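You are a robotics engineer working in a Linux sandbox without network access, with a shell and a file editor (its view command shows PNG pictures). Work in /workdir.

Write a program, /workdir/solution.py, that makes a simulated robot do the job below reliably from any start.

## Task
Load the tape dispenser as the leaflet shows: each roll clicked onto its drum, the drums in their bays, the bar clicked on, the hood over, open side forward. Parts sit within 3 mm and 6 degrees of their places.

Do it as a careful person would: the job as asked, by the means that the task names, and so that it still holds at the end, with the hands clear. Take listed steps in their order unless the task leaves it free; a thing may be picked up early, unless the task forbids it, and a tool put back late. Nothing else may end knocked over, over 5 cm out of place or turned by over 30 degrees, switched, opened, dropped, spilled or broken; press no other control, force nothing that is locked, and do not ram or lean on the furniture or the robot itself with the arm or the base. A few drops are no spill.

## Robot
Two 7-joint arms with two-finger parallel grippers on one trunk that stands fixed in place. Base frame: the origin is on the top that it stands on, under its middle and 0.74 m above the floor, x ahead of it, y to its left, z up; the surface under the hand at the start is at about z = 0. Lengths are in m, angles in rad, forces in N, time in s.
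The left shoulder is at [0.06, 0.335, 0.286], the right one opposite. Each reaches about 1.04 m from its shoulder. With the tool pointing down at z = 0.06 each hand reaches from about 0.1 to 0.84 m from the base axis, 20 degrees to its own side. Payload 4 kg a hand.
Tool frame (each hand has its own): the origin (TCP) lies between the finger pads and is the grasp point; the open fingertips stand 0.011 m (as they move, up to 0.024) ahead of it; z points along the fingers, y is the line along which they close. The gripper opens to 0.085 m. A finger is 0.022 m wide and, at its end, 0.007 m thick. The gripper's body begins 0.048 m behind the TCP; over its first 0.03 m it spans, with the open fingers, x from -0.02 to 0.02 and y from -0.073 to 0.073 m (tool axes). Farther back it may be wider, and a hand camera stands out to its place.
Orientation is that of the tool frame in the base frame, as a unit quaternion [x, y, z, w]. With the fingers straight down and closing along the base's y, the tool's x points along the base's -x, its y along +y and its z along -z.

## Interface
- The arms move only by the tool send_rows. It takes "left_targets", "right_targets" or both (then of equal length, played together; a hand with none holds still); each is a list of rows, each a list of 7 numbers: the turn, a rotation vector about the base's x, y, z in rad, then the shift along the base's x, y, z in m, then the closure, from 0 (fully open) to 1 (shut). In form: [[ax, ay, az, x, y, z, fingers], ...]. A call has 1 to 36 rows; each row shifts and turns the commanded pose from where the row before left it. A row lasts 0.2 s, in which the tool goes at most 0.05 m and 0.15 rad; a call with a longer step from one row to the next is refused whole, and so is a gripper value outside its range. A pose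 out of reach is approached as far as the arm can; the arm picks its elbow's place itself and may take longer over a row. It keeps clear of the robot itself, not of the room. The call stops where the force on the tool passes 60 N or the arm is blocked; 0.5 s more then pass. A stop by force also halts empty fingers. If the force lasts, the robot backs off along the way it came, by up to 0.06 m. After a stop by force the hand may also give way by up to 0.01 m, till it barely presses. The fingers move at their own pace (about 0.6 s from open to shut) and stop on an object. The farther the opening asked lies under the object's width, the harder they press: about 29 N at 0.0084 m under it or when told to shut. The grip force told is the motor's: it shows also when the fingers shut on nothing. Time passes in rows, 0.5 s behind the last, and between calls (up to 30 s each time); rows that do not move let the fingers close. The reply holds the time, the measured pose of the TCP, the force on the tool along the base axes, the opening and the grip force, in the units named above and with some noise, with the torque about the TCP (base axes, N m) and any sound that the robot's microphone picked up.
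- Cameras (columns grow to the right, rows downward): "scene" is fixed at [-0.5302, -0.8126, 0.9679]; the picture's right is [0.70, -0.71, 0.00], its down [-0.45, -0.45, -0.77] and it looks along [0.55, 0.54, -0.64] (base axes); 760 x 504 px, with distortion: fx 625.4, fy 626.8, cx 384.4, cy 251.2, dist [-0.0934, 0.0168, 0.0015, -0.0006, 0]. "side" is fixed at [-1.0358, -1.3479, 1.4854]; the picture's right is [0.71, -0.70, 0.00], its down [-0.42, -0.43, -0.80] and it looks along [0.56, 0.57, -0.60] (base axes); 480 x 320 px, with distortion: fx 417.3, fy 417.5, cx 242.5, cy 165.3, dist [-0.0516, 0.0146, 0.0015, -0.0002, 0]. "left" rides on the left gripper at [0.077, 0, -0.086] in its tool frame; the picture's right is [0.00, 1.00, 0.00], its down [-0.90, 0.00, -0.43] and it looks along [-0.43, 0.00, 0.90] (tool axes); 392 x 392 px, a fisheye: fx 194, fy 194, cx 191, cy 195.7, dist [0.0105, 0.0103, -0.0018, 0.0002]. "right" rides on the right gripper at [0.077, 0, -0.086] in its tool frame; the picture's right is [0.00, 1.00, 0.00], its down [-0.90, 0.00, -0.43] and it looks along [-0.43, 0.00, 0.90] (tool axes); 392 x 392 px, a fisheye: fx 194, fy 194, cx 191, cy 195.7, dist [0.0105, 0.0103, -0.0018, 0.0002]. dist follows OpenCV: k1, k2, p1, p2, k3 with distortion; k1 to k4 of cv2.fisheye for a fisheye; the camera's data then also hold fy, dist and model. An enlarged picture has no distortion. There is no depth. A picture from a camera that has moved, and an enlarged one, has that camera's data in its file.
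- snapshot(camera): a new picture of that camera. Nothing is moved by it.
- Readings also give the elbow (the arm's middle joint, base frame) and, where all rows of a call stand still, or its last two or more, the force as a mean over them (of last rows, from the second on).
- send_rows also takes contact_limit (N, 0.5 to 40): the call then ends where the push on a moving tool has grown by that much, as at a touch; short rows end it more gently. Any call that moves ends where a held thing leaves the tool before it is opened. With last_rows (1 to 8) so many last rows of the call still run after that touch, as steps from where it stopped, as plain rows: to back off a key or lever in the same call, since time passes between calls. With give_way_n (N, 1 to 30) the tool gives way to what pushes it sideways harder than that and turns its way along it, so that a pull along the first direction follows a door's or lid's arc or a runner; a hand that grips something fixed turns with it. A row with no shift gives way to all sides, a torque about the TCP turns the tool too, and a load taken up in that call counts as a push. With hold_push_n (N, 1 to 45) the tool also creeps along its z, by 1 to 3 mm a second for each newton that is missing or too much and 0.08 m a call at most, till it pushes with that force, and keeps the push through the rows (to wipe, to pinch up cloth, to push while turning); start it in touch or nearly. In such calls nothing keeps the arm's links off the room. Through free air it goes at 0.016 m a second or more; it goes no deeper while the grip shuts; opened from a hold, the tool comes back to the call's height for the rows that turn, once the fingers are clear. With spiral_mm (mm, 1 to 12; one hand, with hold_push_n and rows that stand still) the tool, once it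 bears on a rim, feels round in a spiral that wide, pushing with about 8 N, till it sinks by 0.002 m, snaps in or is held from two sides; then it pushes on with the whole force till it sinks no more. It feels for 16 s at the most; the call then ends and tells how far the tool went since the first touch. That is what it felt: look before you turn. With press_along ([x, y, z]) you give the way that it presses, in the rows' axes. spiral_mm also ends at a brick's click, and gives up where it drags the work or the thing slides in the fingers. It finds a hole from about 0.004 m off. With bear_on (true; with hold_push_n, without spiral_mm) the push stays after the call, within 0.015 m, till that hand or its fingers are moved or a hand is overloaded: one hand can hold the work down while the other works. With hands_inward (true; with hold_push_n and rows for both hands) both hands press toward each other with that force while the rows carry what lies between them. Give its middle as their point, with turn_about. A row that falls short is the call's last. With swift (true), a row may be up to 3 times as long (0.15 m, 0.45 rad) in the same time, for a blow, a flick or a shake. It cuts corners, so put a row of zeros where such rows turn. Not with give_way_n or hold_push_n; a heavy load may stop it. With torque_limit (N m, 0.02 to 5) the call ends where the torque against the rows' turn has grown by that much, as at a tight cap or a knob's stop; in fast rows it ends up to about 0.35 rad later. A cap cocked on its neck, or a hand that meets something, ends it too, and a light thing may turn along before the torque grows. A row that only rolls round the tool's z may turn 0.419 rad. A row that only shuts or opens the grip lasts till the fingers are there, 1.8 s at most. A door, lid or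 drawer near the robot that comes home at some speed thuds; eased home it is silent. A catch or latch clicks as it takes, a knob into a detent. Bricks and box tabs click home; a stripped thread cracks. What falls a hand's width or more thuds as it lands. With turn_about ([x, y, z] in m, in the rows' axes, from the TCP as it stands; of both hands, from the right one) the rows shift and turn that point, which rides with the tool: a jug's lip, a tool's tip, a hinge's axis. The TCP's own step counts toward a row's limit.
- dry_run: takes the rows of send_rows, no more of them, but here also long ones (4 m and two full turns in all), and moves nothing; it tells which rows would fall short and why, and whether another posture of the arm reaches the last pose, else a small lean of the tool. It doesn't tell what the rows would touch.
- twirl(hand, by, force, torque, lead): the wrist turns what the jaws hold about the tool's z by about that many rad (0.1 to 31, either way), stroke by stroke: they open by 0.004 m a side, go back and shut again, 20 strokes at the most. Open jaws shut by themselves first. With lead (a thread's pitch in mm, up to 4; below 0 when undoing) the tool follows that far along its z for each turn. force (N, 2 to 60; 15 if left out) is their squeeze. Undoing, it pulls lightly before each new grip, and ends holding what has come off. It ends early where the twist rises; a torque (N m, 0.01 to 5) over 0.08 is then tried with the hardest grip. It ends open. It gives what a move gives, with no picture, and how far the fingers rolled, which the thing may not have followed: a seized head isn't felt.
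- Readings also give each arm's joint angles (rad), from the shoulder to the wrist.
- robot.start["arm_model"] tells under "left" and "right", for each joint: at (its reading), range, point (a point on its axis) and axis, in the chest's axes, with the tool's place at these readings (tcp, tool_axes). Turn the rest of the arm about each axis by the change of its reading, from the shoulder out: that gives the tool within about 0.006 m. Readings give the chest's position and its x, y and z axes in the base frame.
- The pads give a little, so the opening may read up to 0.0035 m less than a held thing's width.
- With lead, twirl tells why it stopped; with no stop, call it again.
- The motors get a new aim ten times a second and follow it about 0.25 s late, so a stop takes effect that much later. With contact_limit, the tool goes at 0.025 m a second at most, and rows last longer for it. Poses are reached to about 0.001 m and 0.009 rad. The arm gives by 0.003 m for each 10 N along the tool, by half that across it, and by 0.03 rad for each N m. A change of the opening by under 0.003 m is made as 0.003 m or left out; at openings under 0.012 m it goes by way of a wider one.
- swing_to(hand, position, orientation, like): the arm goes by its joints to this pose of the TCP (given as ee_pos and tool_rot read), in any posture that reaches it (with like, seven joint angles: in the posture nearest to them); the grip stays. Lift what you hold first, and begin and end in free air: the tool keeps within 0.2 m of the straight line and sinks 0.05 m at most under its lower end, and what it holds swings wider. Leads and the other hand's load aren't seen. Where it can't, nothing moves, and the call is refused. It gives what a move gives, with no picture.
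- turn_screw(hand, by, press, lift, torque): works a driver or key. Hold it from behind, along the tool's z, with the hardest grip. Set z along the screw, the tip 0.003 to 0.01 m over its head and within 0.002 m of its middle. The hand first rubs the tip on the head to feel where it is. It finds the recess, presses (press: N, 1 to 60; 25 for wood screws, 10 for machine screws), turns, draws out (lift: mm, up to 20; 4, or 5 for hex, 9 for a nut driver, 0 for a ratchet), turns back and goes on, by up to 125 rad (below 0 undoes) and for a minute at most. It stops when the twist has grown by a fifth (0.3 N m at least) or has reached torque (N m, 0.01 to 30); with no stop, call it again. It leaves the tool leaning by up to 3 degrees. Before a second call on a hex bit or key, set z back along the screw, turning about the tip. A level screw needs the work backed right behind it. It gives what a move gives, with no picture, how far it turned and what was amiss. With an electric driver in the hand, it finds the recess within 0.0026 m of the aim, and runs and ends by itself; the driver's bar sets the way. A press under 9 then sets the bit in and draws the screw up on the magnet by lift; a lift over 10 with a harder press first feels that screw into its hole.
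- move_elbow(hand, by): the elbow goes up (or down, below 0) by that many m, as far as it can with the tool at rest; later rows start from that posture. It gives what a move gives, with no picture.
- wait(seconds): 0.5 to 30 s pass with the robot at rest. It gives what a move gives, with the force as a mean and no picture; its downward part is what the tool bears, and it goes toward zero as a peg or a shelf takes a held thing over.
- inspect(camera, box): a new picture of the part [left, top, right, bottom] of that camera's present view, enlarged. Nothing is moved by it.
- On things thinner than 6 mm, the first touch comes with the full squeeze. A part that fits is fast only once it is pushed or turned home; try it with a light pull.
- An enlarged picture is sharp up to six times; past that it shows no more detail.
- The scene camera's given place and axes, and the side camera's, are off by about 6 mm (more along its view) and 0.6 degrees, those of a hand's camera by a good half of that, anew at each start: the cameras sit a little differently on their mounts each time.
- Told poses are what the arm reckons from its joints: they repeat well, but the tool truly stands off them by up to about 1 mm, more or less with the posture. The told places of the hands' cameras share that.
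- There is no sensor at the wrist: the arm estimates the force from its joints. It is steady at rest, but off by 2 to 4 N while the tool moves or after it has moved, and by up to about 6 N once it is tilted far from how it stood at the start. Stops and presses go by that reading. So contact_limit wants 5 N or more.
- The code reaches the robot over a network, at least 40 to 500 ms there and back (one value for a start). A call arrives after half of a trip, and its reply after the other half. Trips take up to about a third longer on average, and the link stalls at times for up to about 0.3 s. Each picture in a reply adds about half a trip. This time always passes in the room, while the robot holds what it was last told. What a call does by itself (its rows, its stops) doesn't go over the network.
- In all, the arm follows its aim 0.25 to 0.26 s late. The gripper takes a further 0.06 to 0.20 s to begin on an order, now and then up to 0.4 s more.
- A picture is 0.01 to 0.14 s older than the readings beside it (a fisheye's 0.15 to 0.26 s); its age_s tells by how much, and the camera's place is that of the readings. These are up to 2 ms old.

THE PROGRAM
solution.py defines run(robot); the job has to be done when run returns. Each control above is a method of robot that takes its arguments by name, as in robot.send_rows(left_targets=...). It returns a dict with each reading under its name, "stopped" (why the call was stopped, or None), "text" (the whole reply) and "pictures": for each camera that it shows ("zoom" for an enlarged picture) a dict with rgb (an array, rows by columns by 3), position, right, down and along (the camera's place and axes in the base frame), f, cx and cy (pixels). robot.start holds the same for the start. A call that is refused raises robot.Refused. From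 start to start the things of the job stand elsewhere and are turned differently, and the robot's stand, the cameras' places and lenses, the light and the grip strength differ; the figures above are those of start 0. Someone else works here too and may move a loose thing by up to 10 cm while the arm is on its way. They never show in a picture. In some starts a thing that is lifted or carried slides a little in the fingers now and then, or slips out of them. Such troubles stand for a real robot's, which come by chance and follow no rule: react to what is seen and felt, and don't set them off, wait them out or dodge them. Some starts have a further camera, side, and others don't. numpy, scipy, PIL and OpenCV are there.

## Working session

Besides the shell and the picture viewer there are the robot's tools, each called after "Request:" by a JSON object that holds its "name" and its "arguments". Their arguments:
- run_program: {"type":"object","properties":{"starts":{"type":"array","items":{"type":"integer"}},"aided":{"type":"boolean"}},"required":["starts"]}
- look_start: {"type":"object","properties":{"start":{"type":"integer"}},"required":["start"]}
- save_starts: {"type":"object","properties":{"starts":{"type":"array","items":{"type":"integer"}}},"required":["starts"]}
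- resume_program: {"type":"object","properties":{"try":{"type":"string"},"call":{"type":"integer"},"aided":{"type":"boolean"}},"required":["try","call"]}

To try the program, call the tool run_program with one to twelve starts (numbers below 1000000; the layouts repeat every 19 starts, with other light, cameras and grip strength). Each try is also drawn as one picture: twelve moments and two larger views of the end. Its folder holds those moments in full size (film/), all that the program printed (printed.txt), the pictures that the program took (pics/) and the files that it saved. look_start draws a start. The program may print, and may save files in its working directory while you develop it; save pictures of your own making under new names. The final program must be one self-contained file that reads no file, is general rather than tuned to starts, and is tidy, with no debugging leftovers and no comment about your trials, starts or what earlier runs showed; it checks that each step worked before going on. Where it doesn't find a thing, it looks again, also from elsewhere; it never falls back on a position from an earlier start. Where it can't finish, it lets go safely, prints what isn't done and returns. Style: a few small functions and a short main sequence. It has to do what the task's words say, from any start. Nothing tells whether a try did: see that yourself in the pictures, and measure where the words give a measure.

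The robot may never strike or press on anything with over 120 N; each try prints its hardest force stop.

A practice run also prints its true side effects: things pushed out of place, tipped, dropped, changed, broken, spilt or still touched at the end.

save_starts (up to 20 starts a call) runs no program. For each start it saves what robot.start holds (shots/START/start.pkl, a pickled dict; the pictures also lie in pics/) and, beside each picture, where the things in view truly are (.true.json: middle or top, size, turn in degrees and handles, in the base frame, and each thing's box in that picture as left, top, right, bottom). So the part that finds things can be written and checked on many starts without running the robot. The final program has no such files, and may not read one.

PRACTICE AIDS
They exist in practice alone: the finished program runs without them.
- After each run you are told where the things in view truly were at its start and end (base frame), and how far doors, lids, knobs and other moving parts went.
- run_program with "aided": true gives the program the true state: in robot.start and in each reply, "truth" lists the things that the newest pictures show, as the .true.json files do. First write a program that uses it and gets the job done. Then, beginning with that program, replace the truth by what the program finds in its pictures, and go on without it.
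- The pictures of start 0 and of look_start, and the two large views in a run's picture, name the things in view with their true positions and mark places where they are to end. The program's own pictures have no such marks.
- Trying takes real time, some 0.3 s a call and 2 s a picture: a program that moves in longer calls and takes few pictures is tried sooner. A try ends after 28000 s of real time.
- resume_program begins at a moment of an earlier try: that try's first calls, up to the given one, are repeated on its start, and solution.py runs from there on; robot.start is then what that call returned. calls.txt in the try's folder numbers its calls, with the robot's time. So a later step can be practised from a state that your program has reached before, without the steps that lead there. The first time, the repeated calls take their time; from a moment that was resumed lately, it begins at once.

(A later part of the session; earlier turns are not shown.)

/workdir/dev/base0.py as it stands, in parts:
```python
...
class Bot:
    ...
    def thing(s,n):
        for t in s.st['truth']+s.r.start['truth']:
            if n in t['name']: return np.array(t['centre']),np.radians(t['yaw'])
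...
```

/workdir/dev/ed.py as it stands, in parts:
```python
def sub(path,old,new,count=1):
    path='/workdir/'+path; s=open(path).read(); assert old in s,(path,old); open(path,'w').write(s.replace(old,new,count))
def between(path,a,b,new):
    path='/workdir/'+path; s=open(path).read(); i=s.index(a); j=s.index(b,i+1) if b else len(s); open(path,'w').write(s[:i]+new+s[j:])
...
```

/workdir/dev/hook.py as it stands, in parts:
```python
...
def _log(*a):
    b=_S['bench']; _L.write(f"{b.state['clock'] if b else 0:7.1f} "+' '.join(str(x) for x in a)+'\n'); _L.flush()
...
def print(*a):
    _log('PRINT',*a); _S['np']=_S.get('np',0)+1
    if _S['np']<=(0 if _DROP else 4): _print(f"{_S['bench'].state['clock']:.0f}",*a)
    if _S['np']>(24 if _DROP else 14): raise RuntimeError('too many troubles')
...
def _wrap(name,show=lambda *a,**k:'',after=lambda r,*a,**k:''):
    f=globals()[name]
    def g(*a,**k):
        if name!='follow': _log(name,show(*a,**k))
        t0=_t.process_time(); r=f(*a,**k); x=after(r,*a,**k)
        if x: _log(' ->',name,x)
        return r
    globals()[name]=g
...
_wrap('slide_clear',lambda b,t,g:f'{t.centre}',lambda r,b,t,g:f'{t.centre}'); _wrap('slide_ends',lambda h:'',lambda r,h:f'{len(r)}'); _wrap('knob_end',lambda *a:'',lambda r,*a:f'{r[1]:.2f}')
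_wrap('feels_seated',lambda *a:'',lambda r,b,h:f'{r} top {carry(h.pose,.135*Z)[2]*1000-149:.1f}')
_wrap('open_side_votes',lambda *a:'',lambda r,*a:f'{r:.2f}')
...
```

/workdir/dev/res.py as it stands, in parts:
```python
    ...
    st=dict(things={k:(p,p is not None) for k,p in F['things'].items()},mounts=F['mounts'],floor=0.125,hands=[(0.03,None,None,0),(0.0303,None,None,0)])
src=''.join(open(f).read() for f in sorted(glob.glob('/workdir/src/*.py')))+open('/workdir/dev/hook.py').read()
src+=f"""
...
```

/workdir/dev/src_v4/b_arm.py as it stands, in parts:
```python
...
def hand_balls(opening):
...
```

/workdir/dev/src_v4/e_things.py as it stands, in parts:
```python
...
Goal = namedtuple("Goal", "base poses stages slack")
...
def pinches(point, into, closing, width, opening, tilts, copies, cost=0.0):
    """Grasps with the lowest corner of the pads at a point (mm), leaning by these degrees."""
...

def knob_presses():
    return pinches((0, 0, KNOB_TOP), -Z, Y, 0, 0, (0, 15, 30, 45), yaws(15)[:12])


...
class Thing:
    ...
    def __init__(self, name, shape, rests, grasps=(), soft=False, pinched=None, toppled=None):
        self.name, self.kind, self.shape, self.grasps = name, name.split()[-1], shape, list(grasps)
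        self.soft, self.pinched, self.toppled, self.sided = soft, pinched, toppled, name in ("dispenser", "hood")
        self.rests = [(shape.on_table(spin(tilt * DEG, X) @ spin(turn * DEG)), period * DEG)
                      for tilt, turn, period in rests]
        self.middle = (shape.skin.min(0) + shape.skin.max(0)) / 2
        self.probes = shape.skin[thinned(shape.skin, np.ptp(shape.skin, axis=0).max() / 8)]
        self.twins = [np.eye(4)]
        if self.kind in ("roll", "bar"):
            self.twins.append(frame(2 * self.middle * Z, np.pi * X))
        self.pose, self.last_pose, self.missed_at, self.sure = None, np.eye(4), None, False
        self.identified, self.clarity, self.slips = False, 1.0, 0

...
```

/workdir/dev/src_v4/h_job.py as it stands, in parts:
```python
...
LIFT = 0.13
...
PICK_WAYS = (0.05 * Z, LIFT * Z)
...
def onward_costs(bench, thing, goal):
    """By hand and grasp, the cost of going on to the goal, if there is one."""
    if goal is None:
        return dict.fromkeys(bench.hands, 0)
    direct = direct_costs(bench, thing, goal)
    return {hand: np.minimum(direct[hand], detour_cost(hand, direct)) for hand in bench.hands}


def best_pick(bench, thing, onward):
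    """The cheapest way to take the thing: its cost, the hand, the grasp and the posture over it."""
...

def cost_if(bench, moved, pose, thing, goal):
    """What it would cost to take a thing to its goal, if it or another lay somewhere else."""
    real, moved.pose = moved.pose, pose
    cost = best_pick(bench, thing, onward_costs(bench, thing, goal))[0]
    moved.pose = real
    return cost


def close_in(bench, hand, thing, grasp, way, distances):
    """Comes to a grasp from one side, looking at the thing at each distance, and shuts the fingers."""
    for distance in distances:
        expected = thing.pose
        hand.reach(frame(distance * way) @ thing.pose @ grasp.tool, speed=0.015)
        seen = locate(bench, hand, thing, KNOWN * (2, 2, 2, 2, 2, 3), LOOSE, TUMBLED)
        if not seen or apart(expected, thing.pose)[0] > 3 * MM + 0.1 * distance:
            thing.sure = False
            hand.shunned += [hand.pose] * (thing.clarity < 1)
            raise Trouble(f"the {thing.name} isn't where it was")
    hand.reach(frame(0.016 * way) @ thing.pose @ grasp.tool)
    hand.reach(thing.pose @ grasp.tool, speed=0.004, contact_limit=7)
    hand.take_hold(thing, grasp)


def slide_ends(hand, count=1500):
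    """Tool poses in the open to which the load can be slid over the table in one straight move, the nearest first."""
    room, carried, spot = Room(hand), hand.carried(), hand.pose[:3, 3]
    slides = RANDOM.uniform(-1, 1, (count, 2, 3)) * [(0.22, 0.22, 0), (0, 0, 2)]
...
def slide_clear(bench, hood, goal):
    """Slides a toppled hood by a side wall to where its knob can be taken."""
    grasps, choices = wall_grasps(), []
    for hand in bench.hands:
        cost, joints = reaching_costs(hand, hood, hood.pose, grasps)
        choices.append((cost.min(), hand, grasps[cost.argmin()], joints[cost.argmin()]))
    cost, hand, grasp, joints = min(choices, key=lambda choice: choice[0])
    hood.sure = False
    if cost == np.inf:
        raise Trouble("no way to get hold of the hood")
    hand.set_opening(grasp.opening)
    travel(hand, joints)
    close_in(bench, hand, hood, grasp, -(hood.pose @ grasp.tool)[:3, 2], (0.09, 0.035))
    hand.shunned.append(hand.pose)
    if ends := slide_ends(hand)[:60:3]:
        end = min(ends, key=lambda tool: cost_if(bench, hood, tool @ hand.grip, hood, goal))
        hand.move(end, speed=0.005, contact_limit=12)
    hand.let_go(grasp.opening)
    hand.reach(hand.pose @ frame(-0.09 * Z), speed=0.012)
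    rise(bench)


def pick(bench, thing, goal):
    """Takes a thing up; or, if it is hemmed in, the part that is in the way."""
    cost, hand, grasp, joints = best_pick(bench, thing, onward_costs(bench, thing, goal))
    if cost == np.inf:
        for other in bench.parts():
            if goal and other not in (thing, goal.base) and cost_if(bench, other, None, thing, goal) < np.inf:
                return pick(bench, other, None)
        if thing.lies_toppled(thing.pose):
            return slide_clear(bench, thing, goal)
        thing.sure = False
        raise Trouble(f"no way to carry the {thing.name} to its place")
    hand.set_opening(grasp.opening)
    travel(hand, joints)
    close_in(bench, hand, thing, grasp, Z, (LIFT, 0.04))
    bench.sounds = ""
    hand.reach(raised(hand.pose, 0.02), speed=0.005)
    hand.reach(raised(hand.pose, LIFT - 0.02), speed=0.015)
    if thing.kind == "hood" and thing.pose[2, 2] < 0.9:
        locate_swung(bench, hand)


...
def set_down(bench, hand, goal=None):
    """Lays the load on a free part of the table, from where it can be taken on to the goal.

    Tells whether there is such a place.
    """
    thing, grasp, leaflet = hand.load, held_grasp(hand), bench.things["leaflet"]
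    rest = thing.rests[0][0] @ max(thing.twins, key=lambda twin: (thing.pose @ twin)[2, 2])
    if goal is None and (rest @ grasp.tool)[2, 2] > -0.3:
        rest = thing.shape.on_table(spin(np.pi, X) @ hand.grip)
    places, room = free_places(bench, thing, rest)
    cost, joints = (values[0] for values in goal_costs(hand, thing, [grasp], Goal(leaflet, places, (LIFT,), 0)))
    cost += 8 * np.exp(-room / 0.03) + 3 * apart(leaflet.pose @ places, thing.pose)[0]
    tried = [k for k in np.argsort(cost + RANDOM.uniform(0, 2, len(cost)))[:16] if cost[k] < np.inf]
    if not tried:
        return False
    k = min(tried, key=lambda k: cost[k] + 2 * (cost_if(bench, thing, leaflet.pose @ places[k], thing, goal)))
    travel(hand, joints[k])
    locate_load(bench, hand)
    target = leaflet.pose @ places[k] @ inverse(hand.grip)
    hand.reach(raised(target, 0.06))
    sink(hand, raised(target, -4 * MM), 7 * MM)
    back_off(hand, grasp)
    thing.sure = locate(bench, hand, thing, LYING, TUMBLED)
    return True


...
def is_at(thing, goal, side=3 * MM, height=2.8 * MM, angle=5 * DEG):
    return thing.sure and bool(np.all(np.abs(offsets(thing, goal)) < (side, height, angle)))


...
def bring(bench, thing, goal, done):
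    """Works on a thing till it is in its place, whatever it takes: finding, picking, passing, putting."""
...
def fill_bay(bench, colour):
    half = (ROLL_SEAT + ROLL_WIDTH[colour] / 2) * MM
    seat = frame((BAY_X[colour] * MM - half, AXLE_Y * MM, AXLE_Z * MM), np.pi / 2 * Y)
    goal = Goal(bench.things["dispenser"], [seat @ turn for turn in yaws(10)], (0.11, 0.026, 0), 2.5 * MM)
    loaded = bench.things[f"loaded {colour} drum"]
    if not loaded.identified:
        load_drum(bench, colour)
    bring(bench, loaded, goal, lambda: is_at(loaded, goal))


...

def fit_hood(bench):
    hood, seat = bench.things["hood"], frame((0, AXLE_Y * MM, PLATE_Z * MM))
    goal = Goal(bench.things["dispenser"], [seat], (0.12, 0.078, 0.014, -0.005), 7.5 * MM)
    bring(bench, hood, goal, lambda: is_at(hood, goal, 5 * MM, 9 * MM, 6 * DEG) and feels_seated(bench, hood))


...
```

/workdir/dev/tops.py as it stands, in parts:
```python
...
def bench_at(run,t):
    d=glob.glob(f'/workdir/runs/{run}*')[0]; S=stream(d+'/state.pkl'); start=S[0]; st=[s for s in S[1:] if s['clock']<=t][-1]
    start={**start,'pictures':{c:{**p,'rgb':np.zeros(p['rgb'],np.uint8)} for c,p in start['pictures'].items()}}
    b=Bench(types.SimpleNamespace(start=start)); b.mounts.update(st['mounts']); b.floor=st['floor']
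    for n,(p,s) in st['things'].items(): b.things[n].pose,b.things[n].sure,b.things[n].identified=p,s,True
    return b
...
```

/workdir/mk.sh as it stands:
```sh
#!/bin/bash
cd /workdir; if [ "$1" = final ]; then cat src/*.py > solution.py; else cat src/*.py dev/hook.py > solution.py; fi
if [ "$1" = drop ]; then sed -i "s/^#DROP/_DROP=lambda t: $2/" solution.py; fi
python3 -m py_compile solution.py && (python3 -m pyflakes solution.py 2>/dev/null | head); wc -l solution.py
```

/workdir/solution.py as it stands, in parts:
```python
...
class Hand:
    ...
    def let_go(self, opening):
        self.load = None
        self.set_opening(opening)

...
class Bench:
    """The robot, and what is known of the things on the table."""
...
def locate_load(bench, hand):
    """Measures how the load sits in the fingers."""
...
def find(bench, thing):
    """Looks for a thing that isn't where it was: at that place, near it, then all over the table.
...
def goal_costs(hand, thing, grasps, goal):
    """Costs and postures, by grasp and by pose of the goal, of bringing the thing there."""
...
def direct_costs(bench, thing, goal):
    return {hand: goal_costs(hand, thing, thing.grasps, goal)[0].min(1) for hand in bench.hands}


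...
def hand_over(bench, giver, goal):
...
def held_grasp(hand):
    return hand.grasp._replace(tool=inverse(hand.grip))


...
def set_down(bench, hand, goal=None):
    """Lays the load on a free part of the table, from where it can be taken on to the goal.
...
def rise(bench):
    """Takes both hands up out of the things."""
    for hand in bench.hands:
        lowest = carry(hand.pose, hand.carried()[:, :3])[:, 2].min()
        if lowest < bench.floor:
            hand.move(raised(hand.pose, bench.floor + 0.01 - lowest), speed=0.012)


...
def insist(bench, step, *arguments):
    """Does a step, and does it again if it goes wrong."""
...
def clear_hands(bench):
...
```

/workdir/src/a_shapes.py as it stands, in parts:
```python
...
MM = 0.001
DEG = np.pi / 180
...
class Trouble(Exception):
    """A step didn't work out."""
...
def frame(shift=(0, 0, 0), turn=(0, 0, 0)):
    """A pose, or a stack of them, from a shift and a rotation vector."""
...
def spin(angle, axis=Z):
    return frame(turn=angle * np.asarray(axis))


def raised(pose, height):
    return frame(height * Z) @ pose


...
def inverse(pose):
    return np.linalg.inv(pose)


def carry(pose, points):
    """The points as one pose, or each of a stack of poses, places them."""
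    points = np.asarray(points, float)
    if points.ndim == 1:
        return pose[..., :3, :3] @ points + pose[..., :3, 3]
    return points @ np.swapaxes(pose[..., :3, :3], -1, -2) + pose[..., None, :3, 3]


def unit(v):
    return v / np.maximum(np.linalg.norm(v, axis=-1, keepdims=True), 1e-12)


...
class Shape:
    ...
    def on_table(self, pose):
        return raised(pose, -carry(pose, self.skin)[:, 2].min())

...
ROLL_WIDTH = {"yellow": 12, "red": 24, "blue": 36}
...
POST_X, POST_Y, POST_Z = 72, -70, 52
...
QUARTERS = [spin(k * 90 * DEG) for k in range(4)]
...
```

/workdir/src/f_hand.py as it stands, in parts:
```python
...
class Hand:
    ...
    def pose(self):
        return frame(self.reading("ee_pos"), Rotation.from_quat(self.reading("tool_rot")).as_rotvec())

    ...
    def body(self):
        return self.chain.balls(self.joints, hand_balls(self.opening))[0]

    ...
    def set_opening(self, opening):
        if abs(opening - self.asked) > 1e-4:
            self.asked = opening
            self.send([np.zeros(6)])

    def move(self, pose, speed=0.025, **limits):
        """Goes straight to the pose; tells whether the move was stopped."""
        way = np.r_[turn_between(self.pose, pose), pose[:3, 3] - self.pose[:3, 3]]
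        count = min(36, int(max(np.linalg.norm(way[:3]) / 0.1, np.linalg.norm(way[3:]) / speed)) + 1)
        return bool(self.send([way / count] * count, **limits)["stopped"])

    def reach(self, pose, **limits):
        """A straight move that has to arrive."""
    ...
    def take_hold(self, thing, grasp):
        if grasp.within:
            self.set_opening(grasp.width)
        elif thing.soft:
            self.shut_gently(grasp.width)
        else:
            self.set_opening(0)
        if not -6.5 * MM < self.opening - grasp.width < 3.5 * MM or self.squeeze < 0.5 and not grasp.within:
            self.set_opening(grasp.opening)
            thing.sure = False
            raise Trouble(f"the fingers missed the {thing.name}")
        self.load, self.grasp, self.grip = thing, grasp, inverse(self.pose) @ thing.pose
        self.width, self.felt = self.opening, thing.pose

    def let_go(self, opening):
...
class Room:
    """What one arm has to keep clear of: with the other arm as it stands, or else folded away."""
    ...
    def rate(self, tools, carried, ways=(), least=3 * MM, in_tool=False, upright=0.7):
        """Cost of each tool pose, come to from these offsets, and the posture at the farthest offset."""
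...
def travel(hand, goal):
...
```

View /tmp/m.png

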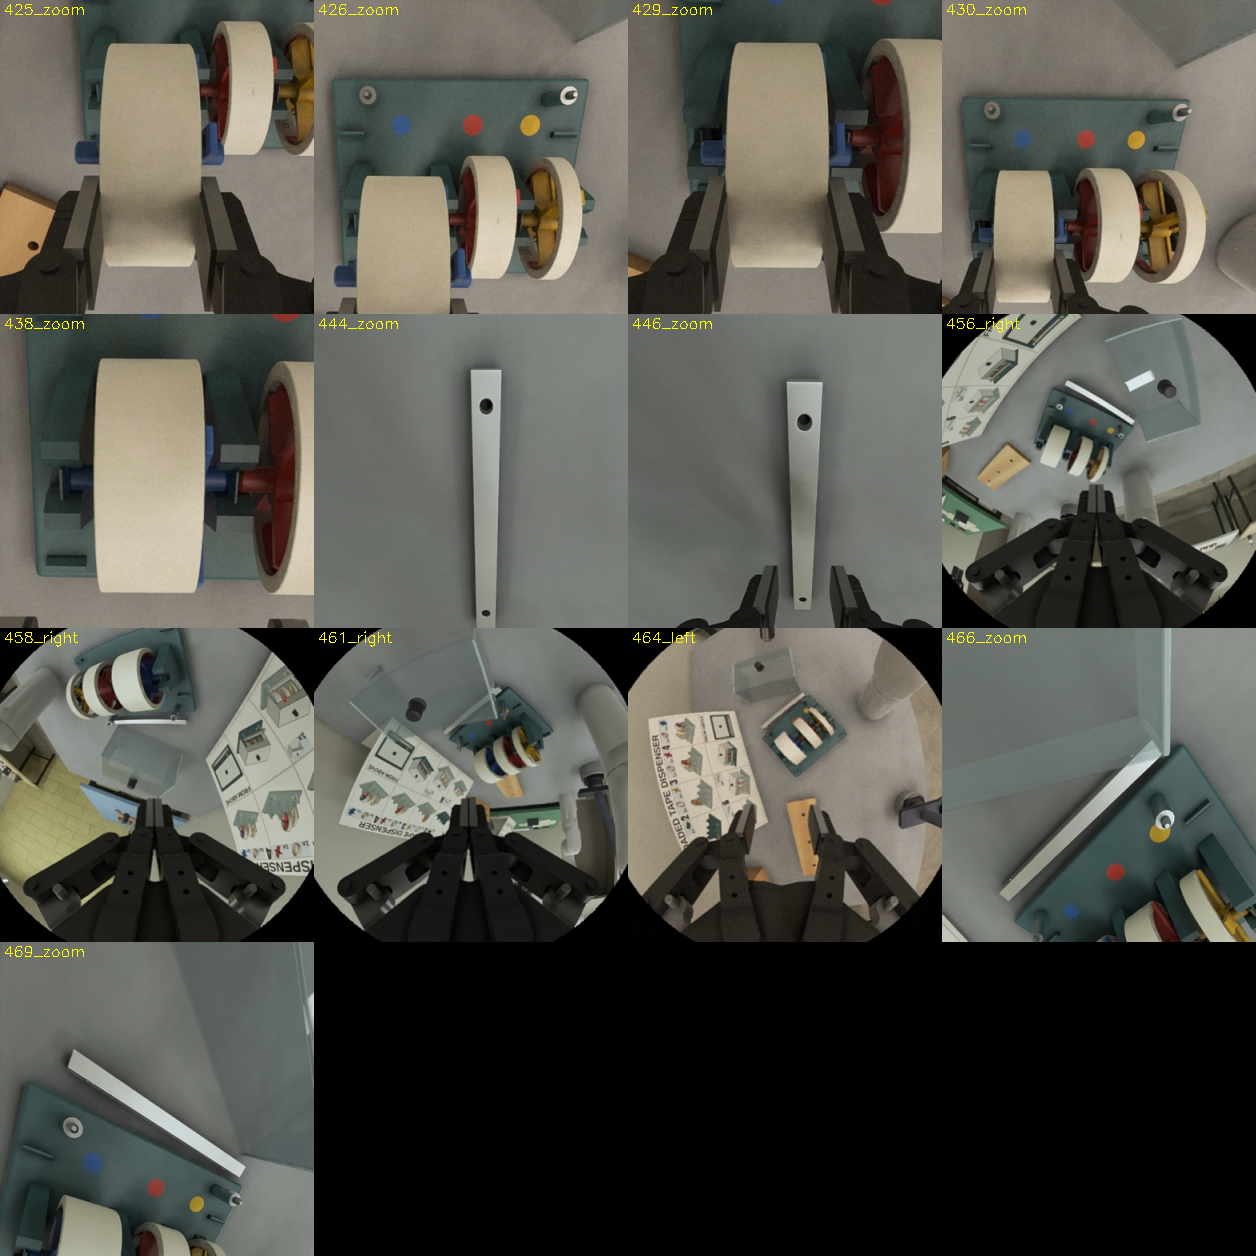

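```bash
cd /workdir; head -3 runs/070_start1023/printed.txt; cp -r src dev/src_v5; python3 - <<'E'
exec(open('/workdir/dev/ed.py').read())
Hh='/workdir/src/h_job.py'; Ee='/workdir/src/e_things.py'
sub(Ee,'''def knob_presses():''','''def bar_pushes():
    """With the shut fingers behind one end of the bar, whichever face it lies on."""
    flips = [np.eye(4), spin(np.pi, X)]
    return [grasp for side in (0, -7, 7) for point, into in (((106, side, -3), -Z), ((106, 5, side), Y))
            for grasp in pinches(point, into, X, 0, 0, (0, 15, 30), flips, abs(side) / 10)]


def knob_presses():''')
sub(Hh,'''def close_in(bench, hand, thing, grasp, way, distances):
    """Comes to a grasp from one side, looking at the thing at each distance, and shuts the fingers."""
''','''def approach(bench, hand, thing, grasp, way, distances):
    """Comes to a grasp from one side, looking at the thing at each distance."""
''')
sub(Hh,'''    hand.reach(thing.pose @ grasp.tool, speed=0.004, contact_limit=7)
    hand.take_hold(thing, grasp)
''','''    hand.reach(thing.pose @ grasp.tool, speed=0.004, contact_limit=7)


def close_in(bench, hand, thing, grasp, way, distances):
    approach(bench, hand, thing, grasp, way, distances)
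    hand.take_hold(thing, grasp)
''')
sub(Hh,'''def pick(bench, thing, goal):
''','''def push_plans(bench, bar, goal):
    """Ways to push the bar along its length: the cost, the hand, the grasp, the posture over it and the stroke."""
    for end, length in itertools.product(QUARTERS[::2], (0.06, 0.09, 0.13)):
        grasps = [grasp._replace(tool=end @ grasp.tool) for grasp in bar_pushes()]
        tools = bar.pose @ np.array([grasp.tool for grasp in grasps])
        ahead = -(bar.pose @ end)[:3, 0] * (1, 1, 0)
        track = bar.centre + np.outer(np.arange(0.09, 0.1 + length, 3 * MM), ahead)
        ways = (*np.outer(np.linspace(0.2, 1, 5), length * ahead), length * ahead + 0.05 * Z, *PICK_WAYS)
        onward = min(cost_if(bench, bar, frame(length * ahead) @ bar.pose, bar, goal), 40) + 20 * length
        for hand in bench.hands:
            room = Room(hand, [bar], other_arm=False)
            free = room.things.query(track)[0].min() > 4 * MM and room.body.query(track)[0].min() > 0.07
            if free and bench.on_table(track[-1], 0.04):
                cost, joints = room.rate(tools, hand_balls(0), ways, least=1.5 * MM)
                cost += np.where(tools[:, 2, 2] < -0.8, [grasp.cost for grasp in grasps], np.inf)
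                yield cost.min() + onward, hand, grasps[cost.argmin()], joints[cost.argmin()], length * ahead


def push_clear(bench, bar, goal):
    """Pushes the bar out from beside a thing, to where there is room for the fingers."""
    plans = [plan for plan in push_plans(bench, bar, goal) if plan[0] < np.inf]
    bar.sure = False
    if not plans:
        raise Trouble("no way to get hold of the bar")
    _, hand, grasp, joints, stroke = min(plans, key=lambda plan: plan[0])
    hand.set_opening(grasp.opening)
    travel(hand, joints)
    approach(bench, hand, bar, grasp, Z, (LIFT, 0.04))
    start = hand.pose[:3, 3]
    hand.move(frame(stroke) @ hand.pose, speed=0.004, contact_limit=10)
    bar.pose = frame(hand.pose[:3, 3] - start - 0.01 * unit(stroke)) @ bar.pose
    hand.move(frame(-6 * MM * unit(stroke)) @ hand.pose, speed=0.004)
    hand.reach(raised(hand.pose, LIFT), speed=0.012)


def pick(bench, thing, goal):
''')
sub(Hh,'''            return slide_clear(bench, thing, goal)
''','''            return slide_clear(bench, thing, goal)
        if thing.kind == "bar":
            return push_clear(bench, thing, goal)
''')
sub(Hh,'''    """Takes a thing up; or, if it is hemmed in, the part that is in the way."""''','''    """Takes a thing up. If it is hemmed in, takes up the part that is in the way, or gets the thing clear."""''')
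sub('/workdir/dev/hook.py',"_wrap('feels_seated'","_wrap('push_clear',lambda b,t,g:f'{carry(inverse(b.things[\"dispenser\"].pose),t.centre)*1000}',lambda r,b,t,g:f'{carry(inverse(b.things[\"dispenser\"].pose),t.centre)*1000}')\n_wrap('feels_seated'")
E
cat > dev/pusht.py <<'E'
exec(open('/workdir/dev/tops.py').read())
import time
b=bench_at('068_start149',1e9 if 0 else 690); bar=b.things['bar']; d=b.things['dispenser']
print({n:t.pose is not None for n,t in b.things.items()})
seat=frame((0, POST_Y * MM, (POST_Z + 6) * MM)); goal = Goal(d, [seat @ turn for turn in QUARTERS[::2]], (0.085, 0.02, 0), 6 * MM)
for x,y,z,a,r in ((-6,-103,8,-5,90),(0,-95,6,0,0),(20,96,6,2,0),(115,0,6,90,0),(0,-50,20,0,0),(0,-58,22,0,90)):
    bar.pose=d.pose@frame(np.array([x,y,z])*MM,a*DEG*Z)@spin(r*DEG,X); t=time.time()
    print((x,y,z,a,r),'now',cost_if(b,bar,bar.pose,bar,goal),[(round(p[0],1),p[1].side,(p[4]@d.pose[:3,:3]*1000).round()[:2].tolist()) for p in push_plans(b,bar,goal) if p[0]<np.inf],round(time.time()-t,1))
E
python3 dev/pusht.py; awk 'length>120{print FILENAME": "FNR}' src/*.py
```

```text
the 36 mm roll slipped out; trying again
the bar slipped out; trying again
no way to carry the bar to its place; trying again
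{'leaflet': True, 'carton': True, 'dispenser': True, 'board': True, 'hood': True, 'bar': True, 'yellow drum': False, '12 mm roll': False, 'loaded yellow drum': True, 'red drum': False, '24 mm roll': False, 'loaded red drum': True, 'blue drum': False, '36 mm roll': False, 'loaded blue drum': True}
Traceback (most recent call last):
  File "<stdin>", line 3, in <module>
  File "<string>", line 2, in sub
FileNotFoundError: [Errno 2] No such file or directory: '/workdir//workdir/src/e_things.py'
Traceback (most recent call last):
  File "/workdir/dev/pusht.py", line 8, in <module>
    print((x,y,z,a,r),'now',cost_if(b,bar,bar.pose,bar,goal),[(round(p[0],1),p[1].side,(p[4]@d.pose[:3,:3]*1000).round()[:2].tolist()) for p in push_plans(b,bar,goal) if p[0]<np.inf],round(time.time()-t,1))
                                                                                                                                                ^^^^^^^^^^
NameError: name 'push_plans' is not defined
```

```bash
cd /workdir; cat dev/ed.py; python3 - <<'EOF'
exec(open('/workdir/dev/ed.py').read())
Hh='src/h_job.py'; Ee='src/e_things.py'
sub(Ee,'''def knob_presses():''','''def bar_pushes():
    """With the shut fingers behind one end of the bar, whichever face it lies on."""
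    flips = [np.eye(4), spin(np.pi, X)]
    return [grasp for side in (0, -7, 7) for point, into in (((106, side, -3), -Z), ((106, 5, side), Y))
            for grasp in pinches(point, into, X, 0, 0, (0, 15, 30), flips, abs(side) / 10)]


def knob_presses():''')
sub(Hh,'''def close_in(bench, hand, thing, grasp, way, distances):
    """Comes to a grasp from one side, looking at the thing at each distance, and shuts the fingers."""
''','''def approach(bench, hand, thing, grasp, way, distances):
    """Comes to a grasp from one side, looking at the thing at each distance."""
''')
sub(Hh,'''    hand.reach(thing.pose @ grasp.tool, speed=0.004, contact_limit=7)
    hand.take_hold(thing, grasp)
''','''    hand.reach(thing.pose @ grasp.tool, speed=0.004, contact_limit=7)


def close_in(bench, hand, thing, grasp, way, distances):
    approach(bench, hand, thing, grasp, way, distances)
    hand.take_hold(thing, grasp)
''')
sub(Hh,'''def pick(bench, thing, goal):
''','''def push_plans(bench, bar, goal):
    """Ways to push the bar along its length: the cost, the hand, the grasp, the posture over it and the stroke."""
    for end, length in itertools.product(QUARTERS[::2], (0.06, 0.09, 0.13)):
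        grasps = [grasp._replace(tool=end @ grasp.tool) for grasp in bar_pushes()]
        tools = bar.pose @ np.array([grasp.tool for grasp in grasps])
        ahead = -(bar.pose @ end)[:3, 0] * (1, 1, 0)
        track = bar.centre + np.outer(np.arange(0.09, 0.1 + length, 3 * MM), ahead)
        ways = (*np.outer(np.linspace(0.2, 1, 5), length * ahead), length * ahead + 0.05 * Z, *PICK_WAYS)
        onward = min(cost_if(bench, bar, frame(length * ahead) @ bar.pose, bar, goal), 40) + 20 * length
        for hand in bench.hands:
            room = Room(hand, [bar], other_arm=False)
            free = room.things.query(track)[0].min() > 4 * MM and room.body.query(track)[0].min() > 0.07
            if free and bench.on_table(track[-1], 0.04):
                cost, joints = room.rate(tools, hand_balls(0), ways, least=1.5 * MM)
                cost += np.where(tools[:, 2, 2] < -0.8, [grasp.cost for grasp in grasps], np.inf)
                yield cost.min() + onward, hand, grasps[cost.argmin()], joints[cost.argmin()], length * ahead


def push_clear(bench, bar, goal):
    """Pushes the bar out from beside a thing, to where there is room for the fingers."""
    plans = [plan for plan in push_plans(bench, bar, goal) if plan[0] < np.inf]
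    bar.sure = False
    if not plans:
        raise Trouble("no way to get hold of the bar")
    _, hand, grasp, joints, stroke = min(plans, key=lambda plan: plan[0])
    hand.set_opening(grasp.opening)
    travel(hand, joints)
    approach(bench, hand, bar, grasp, Z, (LIFT, 0.04))
    start = hand.pose[:3, 3]
    hand.move(frame(stroke) @ hand.pose, speed=0.004, contact_limit=10)
    bar.pose = frame(hand.pose[:3, 3] - start - 0.01 * unit(stroke)) @ bar.pose
    hand.move(frame(-6 * MM * unit(stroke)) @ hand.pose, speed=0.004)
    hand.reach(raised(hand.pose, LIFT), speed=0.012)


def pick(bench, thing, goal):
''')
sub(Hh,'''            return slide_clear(bench, thing, goal)
''','''            return slide_clear(bench, thing, goal)
        if thing.kind == "bar":
            return push_clear(bench, thing, goal)
''')
sub(Hh,'''    """Takes a thing up; or, if it is hemmed in, the part that is in the way."""''','''    """Takes a thing up. If it is hemmed in, takes up the part that is in the way, or gets the thing clear."""''')
sub('dev/hook.py',"_wrap('feels_seated'","_wrap('push_clear',lambda b,t,g:f'{carry(inverse(b.things[\"dispenser\"].pose),t.centre)*1000}',lambda r,b,t,g:f'{carry(inverse(b.things[\"dispenser\"].pose),t.centre)*1000}')\n_wrap('feels_seated'")
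EOF
python3 dev/pusht.py; awk 'length>120{print FILENAME": "FNR}' src/*.py
```

```text
def sub(path,old,new,count=1):
    path='/workdir/'+path; s=open(path).read(); assert old in s,(path,old); open(path,'w').write(s.replace(old,new,count))
def between(path,a,b,new):
    path='/workdir/'+path; s=open(path).read(); i=s.index(a); j=s.index(b,i+1) if b else len(s); open(path,'w').write(s[:i]+new+s[j:])
A,B,C,D,E,F,G,H='src/a_shapes.py src/b_arm.py src/c_vision.py src/d_search.py src/e_things.py src/f_hand.py src/g_look.py src/h_job.py'.split(); K='dev/hook.py'
{'leaflet': True, 'carton': True, 'dispenser': True, 'board': True, 'hood': True, 'bar': True, 'yellow drum': False, '12 mm roll': False, 'loaded yellow drum': True, 'red drum': False, '24 mm roll': False, 'loaded red drum': True, 'blue drum': False, '36 mm roll': False, 'loaded blue drum': True}
(-6, -103, 8, -5, 90) now inf [(np.float64(43.8), 'left', [-60.0, 5.0]), (np.float64(43.7), 'right', [-60.0, 5.0]), (np.float64(44.5), 'left', [-90.0, 8.0]), (np.float64(44.7), 'right', [-90.0, 8.0]), (np.float64(45.6), 'left', [-130.0, 11.0])] 3.5
(0, -95, 6, 0, 0) now inf [(np.float64(46.9), 'right', [-60.0, -0.0]), (np.float64(47.7), 'right', [-90.0, -0.0])] 3.2
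(20, 96, 6, 2, 0) now inf [(np.float64(45.1), 'left', [-60.0, -2.0]), (np.float64(45.2), 'right', [-60.0, -2.0]), (np.float64(46.3), 'right', [-90.0, -3.0]), (np.float64(48.7), 'right', [-130.0, -5.0])] 3.5
(115, 0, 6, 90, 0) now inf [(np.float64(10.2), 'left', [-0.0, -60.0]), (np.float64(10.4), 'right', [-0.0, -60.0]), (np.float64(9.3), 'left', [-0.0, -90.0]), (np.float64(9.5), 'right', [-0.0, -90.0]), (np.float64(9.4), 'left', [-0.0, -130.0]), (np.float64(9.6), 'right', [-0.0, -130.0])] 3.8
(0, -50, 20, 0, 0) now 5.160610473702449 [] 3.3
(0, -58, 22, 0, 90) now 13.974380945654893 [] 3.0
```

```bash
cd /workdir; python3 - <<'EOF'
exec(open('/workdir/dev/ed.py').read())
between(H,'def cost_if(','def approach(','''def cost_if(bench, supposed, thing, goal):
    """What it would cost to take a thing to its goal, if some things lay in other poses or were gone."""
    real = {moved: moved.pose for moved in supposed}
    for moved in supposed:
        moved.pose = supposed[moved]
    cost = best_pick(bench, thing, onward_costs(bench, thing, goal))[0]
    for moved in supposed:
        moved.pose = real[moved]
    return cost


''')
sub(H,'cost_if(bench, hood, tool @ hand.grip, hood, goal)','cost_if(bench, {hood: tool @ hand.grip}, hood, goal)')
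sub(H,'cost_if(bench, other, None, thing, goal)','cost_if(bench, {other: None}, thing, goal)')
sub(H,'2 * (cost_if(bench, thing, leaflet.pose @ places[k], thing, goal))','2 * cost_if(bench, {thing: leaflet.pose @ places[k]}, thing, goal)')
sub(H,'''        onward = min(cost_if(bench, bar, frame(length * ahead) @ bar.pose, bar, goal), 40) + 20 * length
''','''        pushed = {bar: frame(length * ahead) @ bar.pose}
        hood_gone = {**pushed, bench.things["hood"]: None}
        onward = min(cost_if(bench, pushed, bar, goal), 10 + cost_if(bench, hood_gone, bar, goal), 40) + 20 * length
''')
sub(E,'self.identified, self.clarity, self.slips = False, 1.0, 0','self.identified, self.seated, self.clarity, self.slips = False, False, 1.0, 0')
sub(F,'        self.width, self.felt = self.opening, thing.pose\n','        self.width, self.felt, thing.seated = self.opening, thing.pose, False\n')
sub(H,'''    bring(bench, loaded, goal, lambda: is_at(loaded, goal))
''','''    bring(bench, loaded, goal, lambda: loaded.seated or is_at(loaded, goal))
    loaded.seated = True
''')
sub(H,'''def fit_hood(bench):
''','''def fit_hood(bench):
    """Puts the hood over, once any drum that had to make room for a dropped part is back in its bay."""
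    for colour in ROLL_WIDTH:
        fill_bay(bench, colour)
''')
EOF
sed -i 's/cost_if(b,bar,bar.pose,bar,goal)/cost_if(b,{},bar,goal)/; s/round(p\[0\],1)/round(float(p[0]),1)/' dev/pusht.py; python3 dev/pusht.py; awk 'length>120{print FILENAME": "FNR}' src/*.py; grep -n cost_if src/*.py dev/hook.py | cut -c1-150
```

```text
{'leaflet': True, 'carton': True, 'dispenser': True, 'board': True, 'hood': True, 'bar': True, 'yellow drum': False, '12 mm roll': False, 'loaded yellow drum': True, 'red drum': False, '24 mm roll': False, 'loaded red drum': True, 'blue drum': False, '36 mm roll': False, 'loaded blue drum': True}
(-6, -103, 8, -5, 90) now inf [(43.8, 'left', [-60.0, 5.0]), (43.7, 'right', [-60.0, 5.0]), (27.6, 'left', [-90.0, 8.0]), (27.8, 'right', [-90.0, 8.0]), (29.8, 'left', [-130.0, 11.0])] 5.0
(0, -95, 6, 0, 0) now inf [(46.9, 'right', [-60.0, -0.0]), (23.4, 'right', [-90.0, -0.0])] 4.9
(20, 96, 6, 2, 0) now inf [(45.1, 'left', [-60.0, -2.0]), (45.2, 'right', [-60.0, -2.0]), (46.3, 'right', [-90.0, -3.0]), (48.7, 'right', [-130.0, -5.0])] 5.5
(115, 0, 6, 90, 0) now inf [(10.2, 'left', [-0.0, -60.0]), (10.4, 'right', [-0.0, -60.0]), (9.3, 'left', [-0.0, -90.0]), (9.5, 'right', [-0.0, -90.0]), (9.4, 'left', [-0.0, -130.0]), (9.6, 'right', [-0.0, -130.0])] 6.1
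(0, -50, 20, 0, 0) now 5.160610473702449 [] 5.5
(0, -58, 22, 0, 90) now 13.974380945654893 [] 4.9
src/h_job.py:82:def cost_if(bench, supposed, thing, goal):
src/h_job.py:145:        end = min(ends, key=lambda tool: cost_if(bench, {hood: tool @ hand.grip}, hood, goal))
src/h_job.py:162:        onward = min(cost_if(bench, pushed, bar, goal), 10 + cost_if(bench, hood_gone, bar, goal), 40) + 20 * length
src/h_job.py:194:            if goal and other not in (thing, goal.base) and cost_if(bench, {other: None}, thing, goal) < np.inf:
src/h_job.py:363:    k = min(tried, key=lambda k: cost[k] + 2 * cost_if(bench, {thing: leaflet.pose @ places[k]}, thing, goal))
```

```bash
cd /workdir; cat > dev/barrun.py <<'E'

def _wedge(b):
    bar,d=b.things['bar'],b.things['dispenser']
    gap=_R.uniform(1,7); x=_R.uniform(-10,10); s=_R.choice([-1,-1,1])
    for side in (s,-s):
        goal=Goal(d,[frame(np.array([x,side*(94+gap),23])*MM)@q for q in QUARTERS[::2]],(LIFT,),0)
        if min(c.min() for c in direct_costs(b,bar,goal).values())<np.inf: break
    for _ in range(8):
        try:
            h=next((h for h in b.hands if h.load),None)
            if h and h.load is not bar: set_down(b,h)
            elif not bar.sure: find(b,bar)
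            elif not h: pick(b,bar,goal)
            else:
                cost,joints=goal_costs(h,bar,[held_grasp(h)],goal); k=np.argmin(cost[0])
                if cost[0,k]==np.inf: hand_over(b,h,goal); continue
                travel(h,joints[0,k]); locate_load(b,h); h.reach(d.pose@goal.poses[k]@inverse(h.grip),speed=0.01)
                _log('DROP bar',side,gap); h.let_go(0.024); h.reach(raised(h.pose,0.13)); bar.sure=False; return
        except Trouble as t: print(t); rise(b)
def _run(robot):
    b=Bench(robot); insist(b,get_bearings); insist(b,survey); _wedge(b); insist(b,fit_bar); clear_hands(b)
E
./mk.sh; sed -i 's/^#DROP/_DROP=lambda t: 0/' solution.py; cat dev/barrun.py >> solution.py
```

```text
2315 solution.py
```

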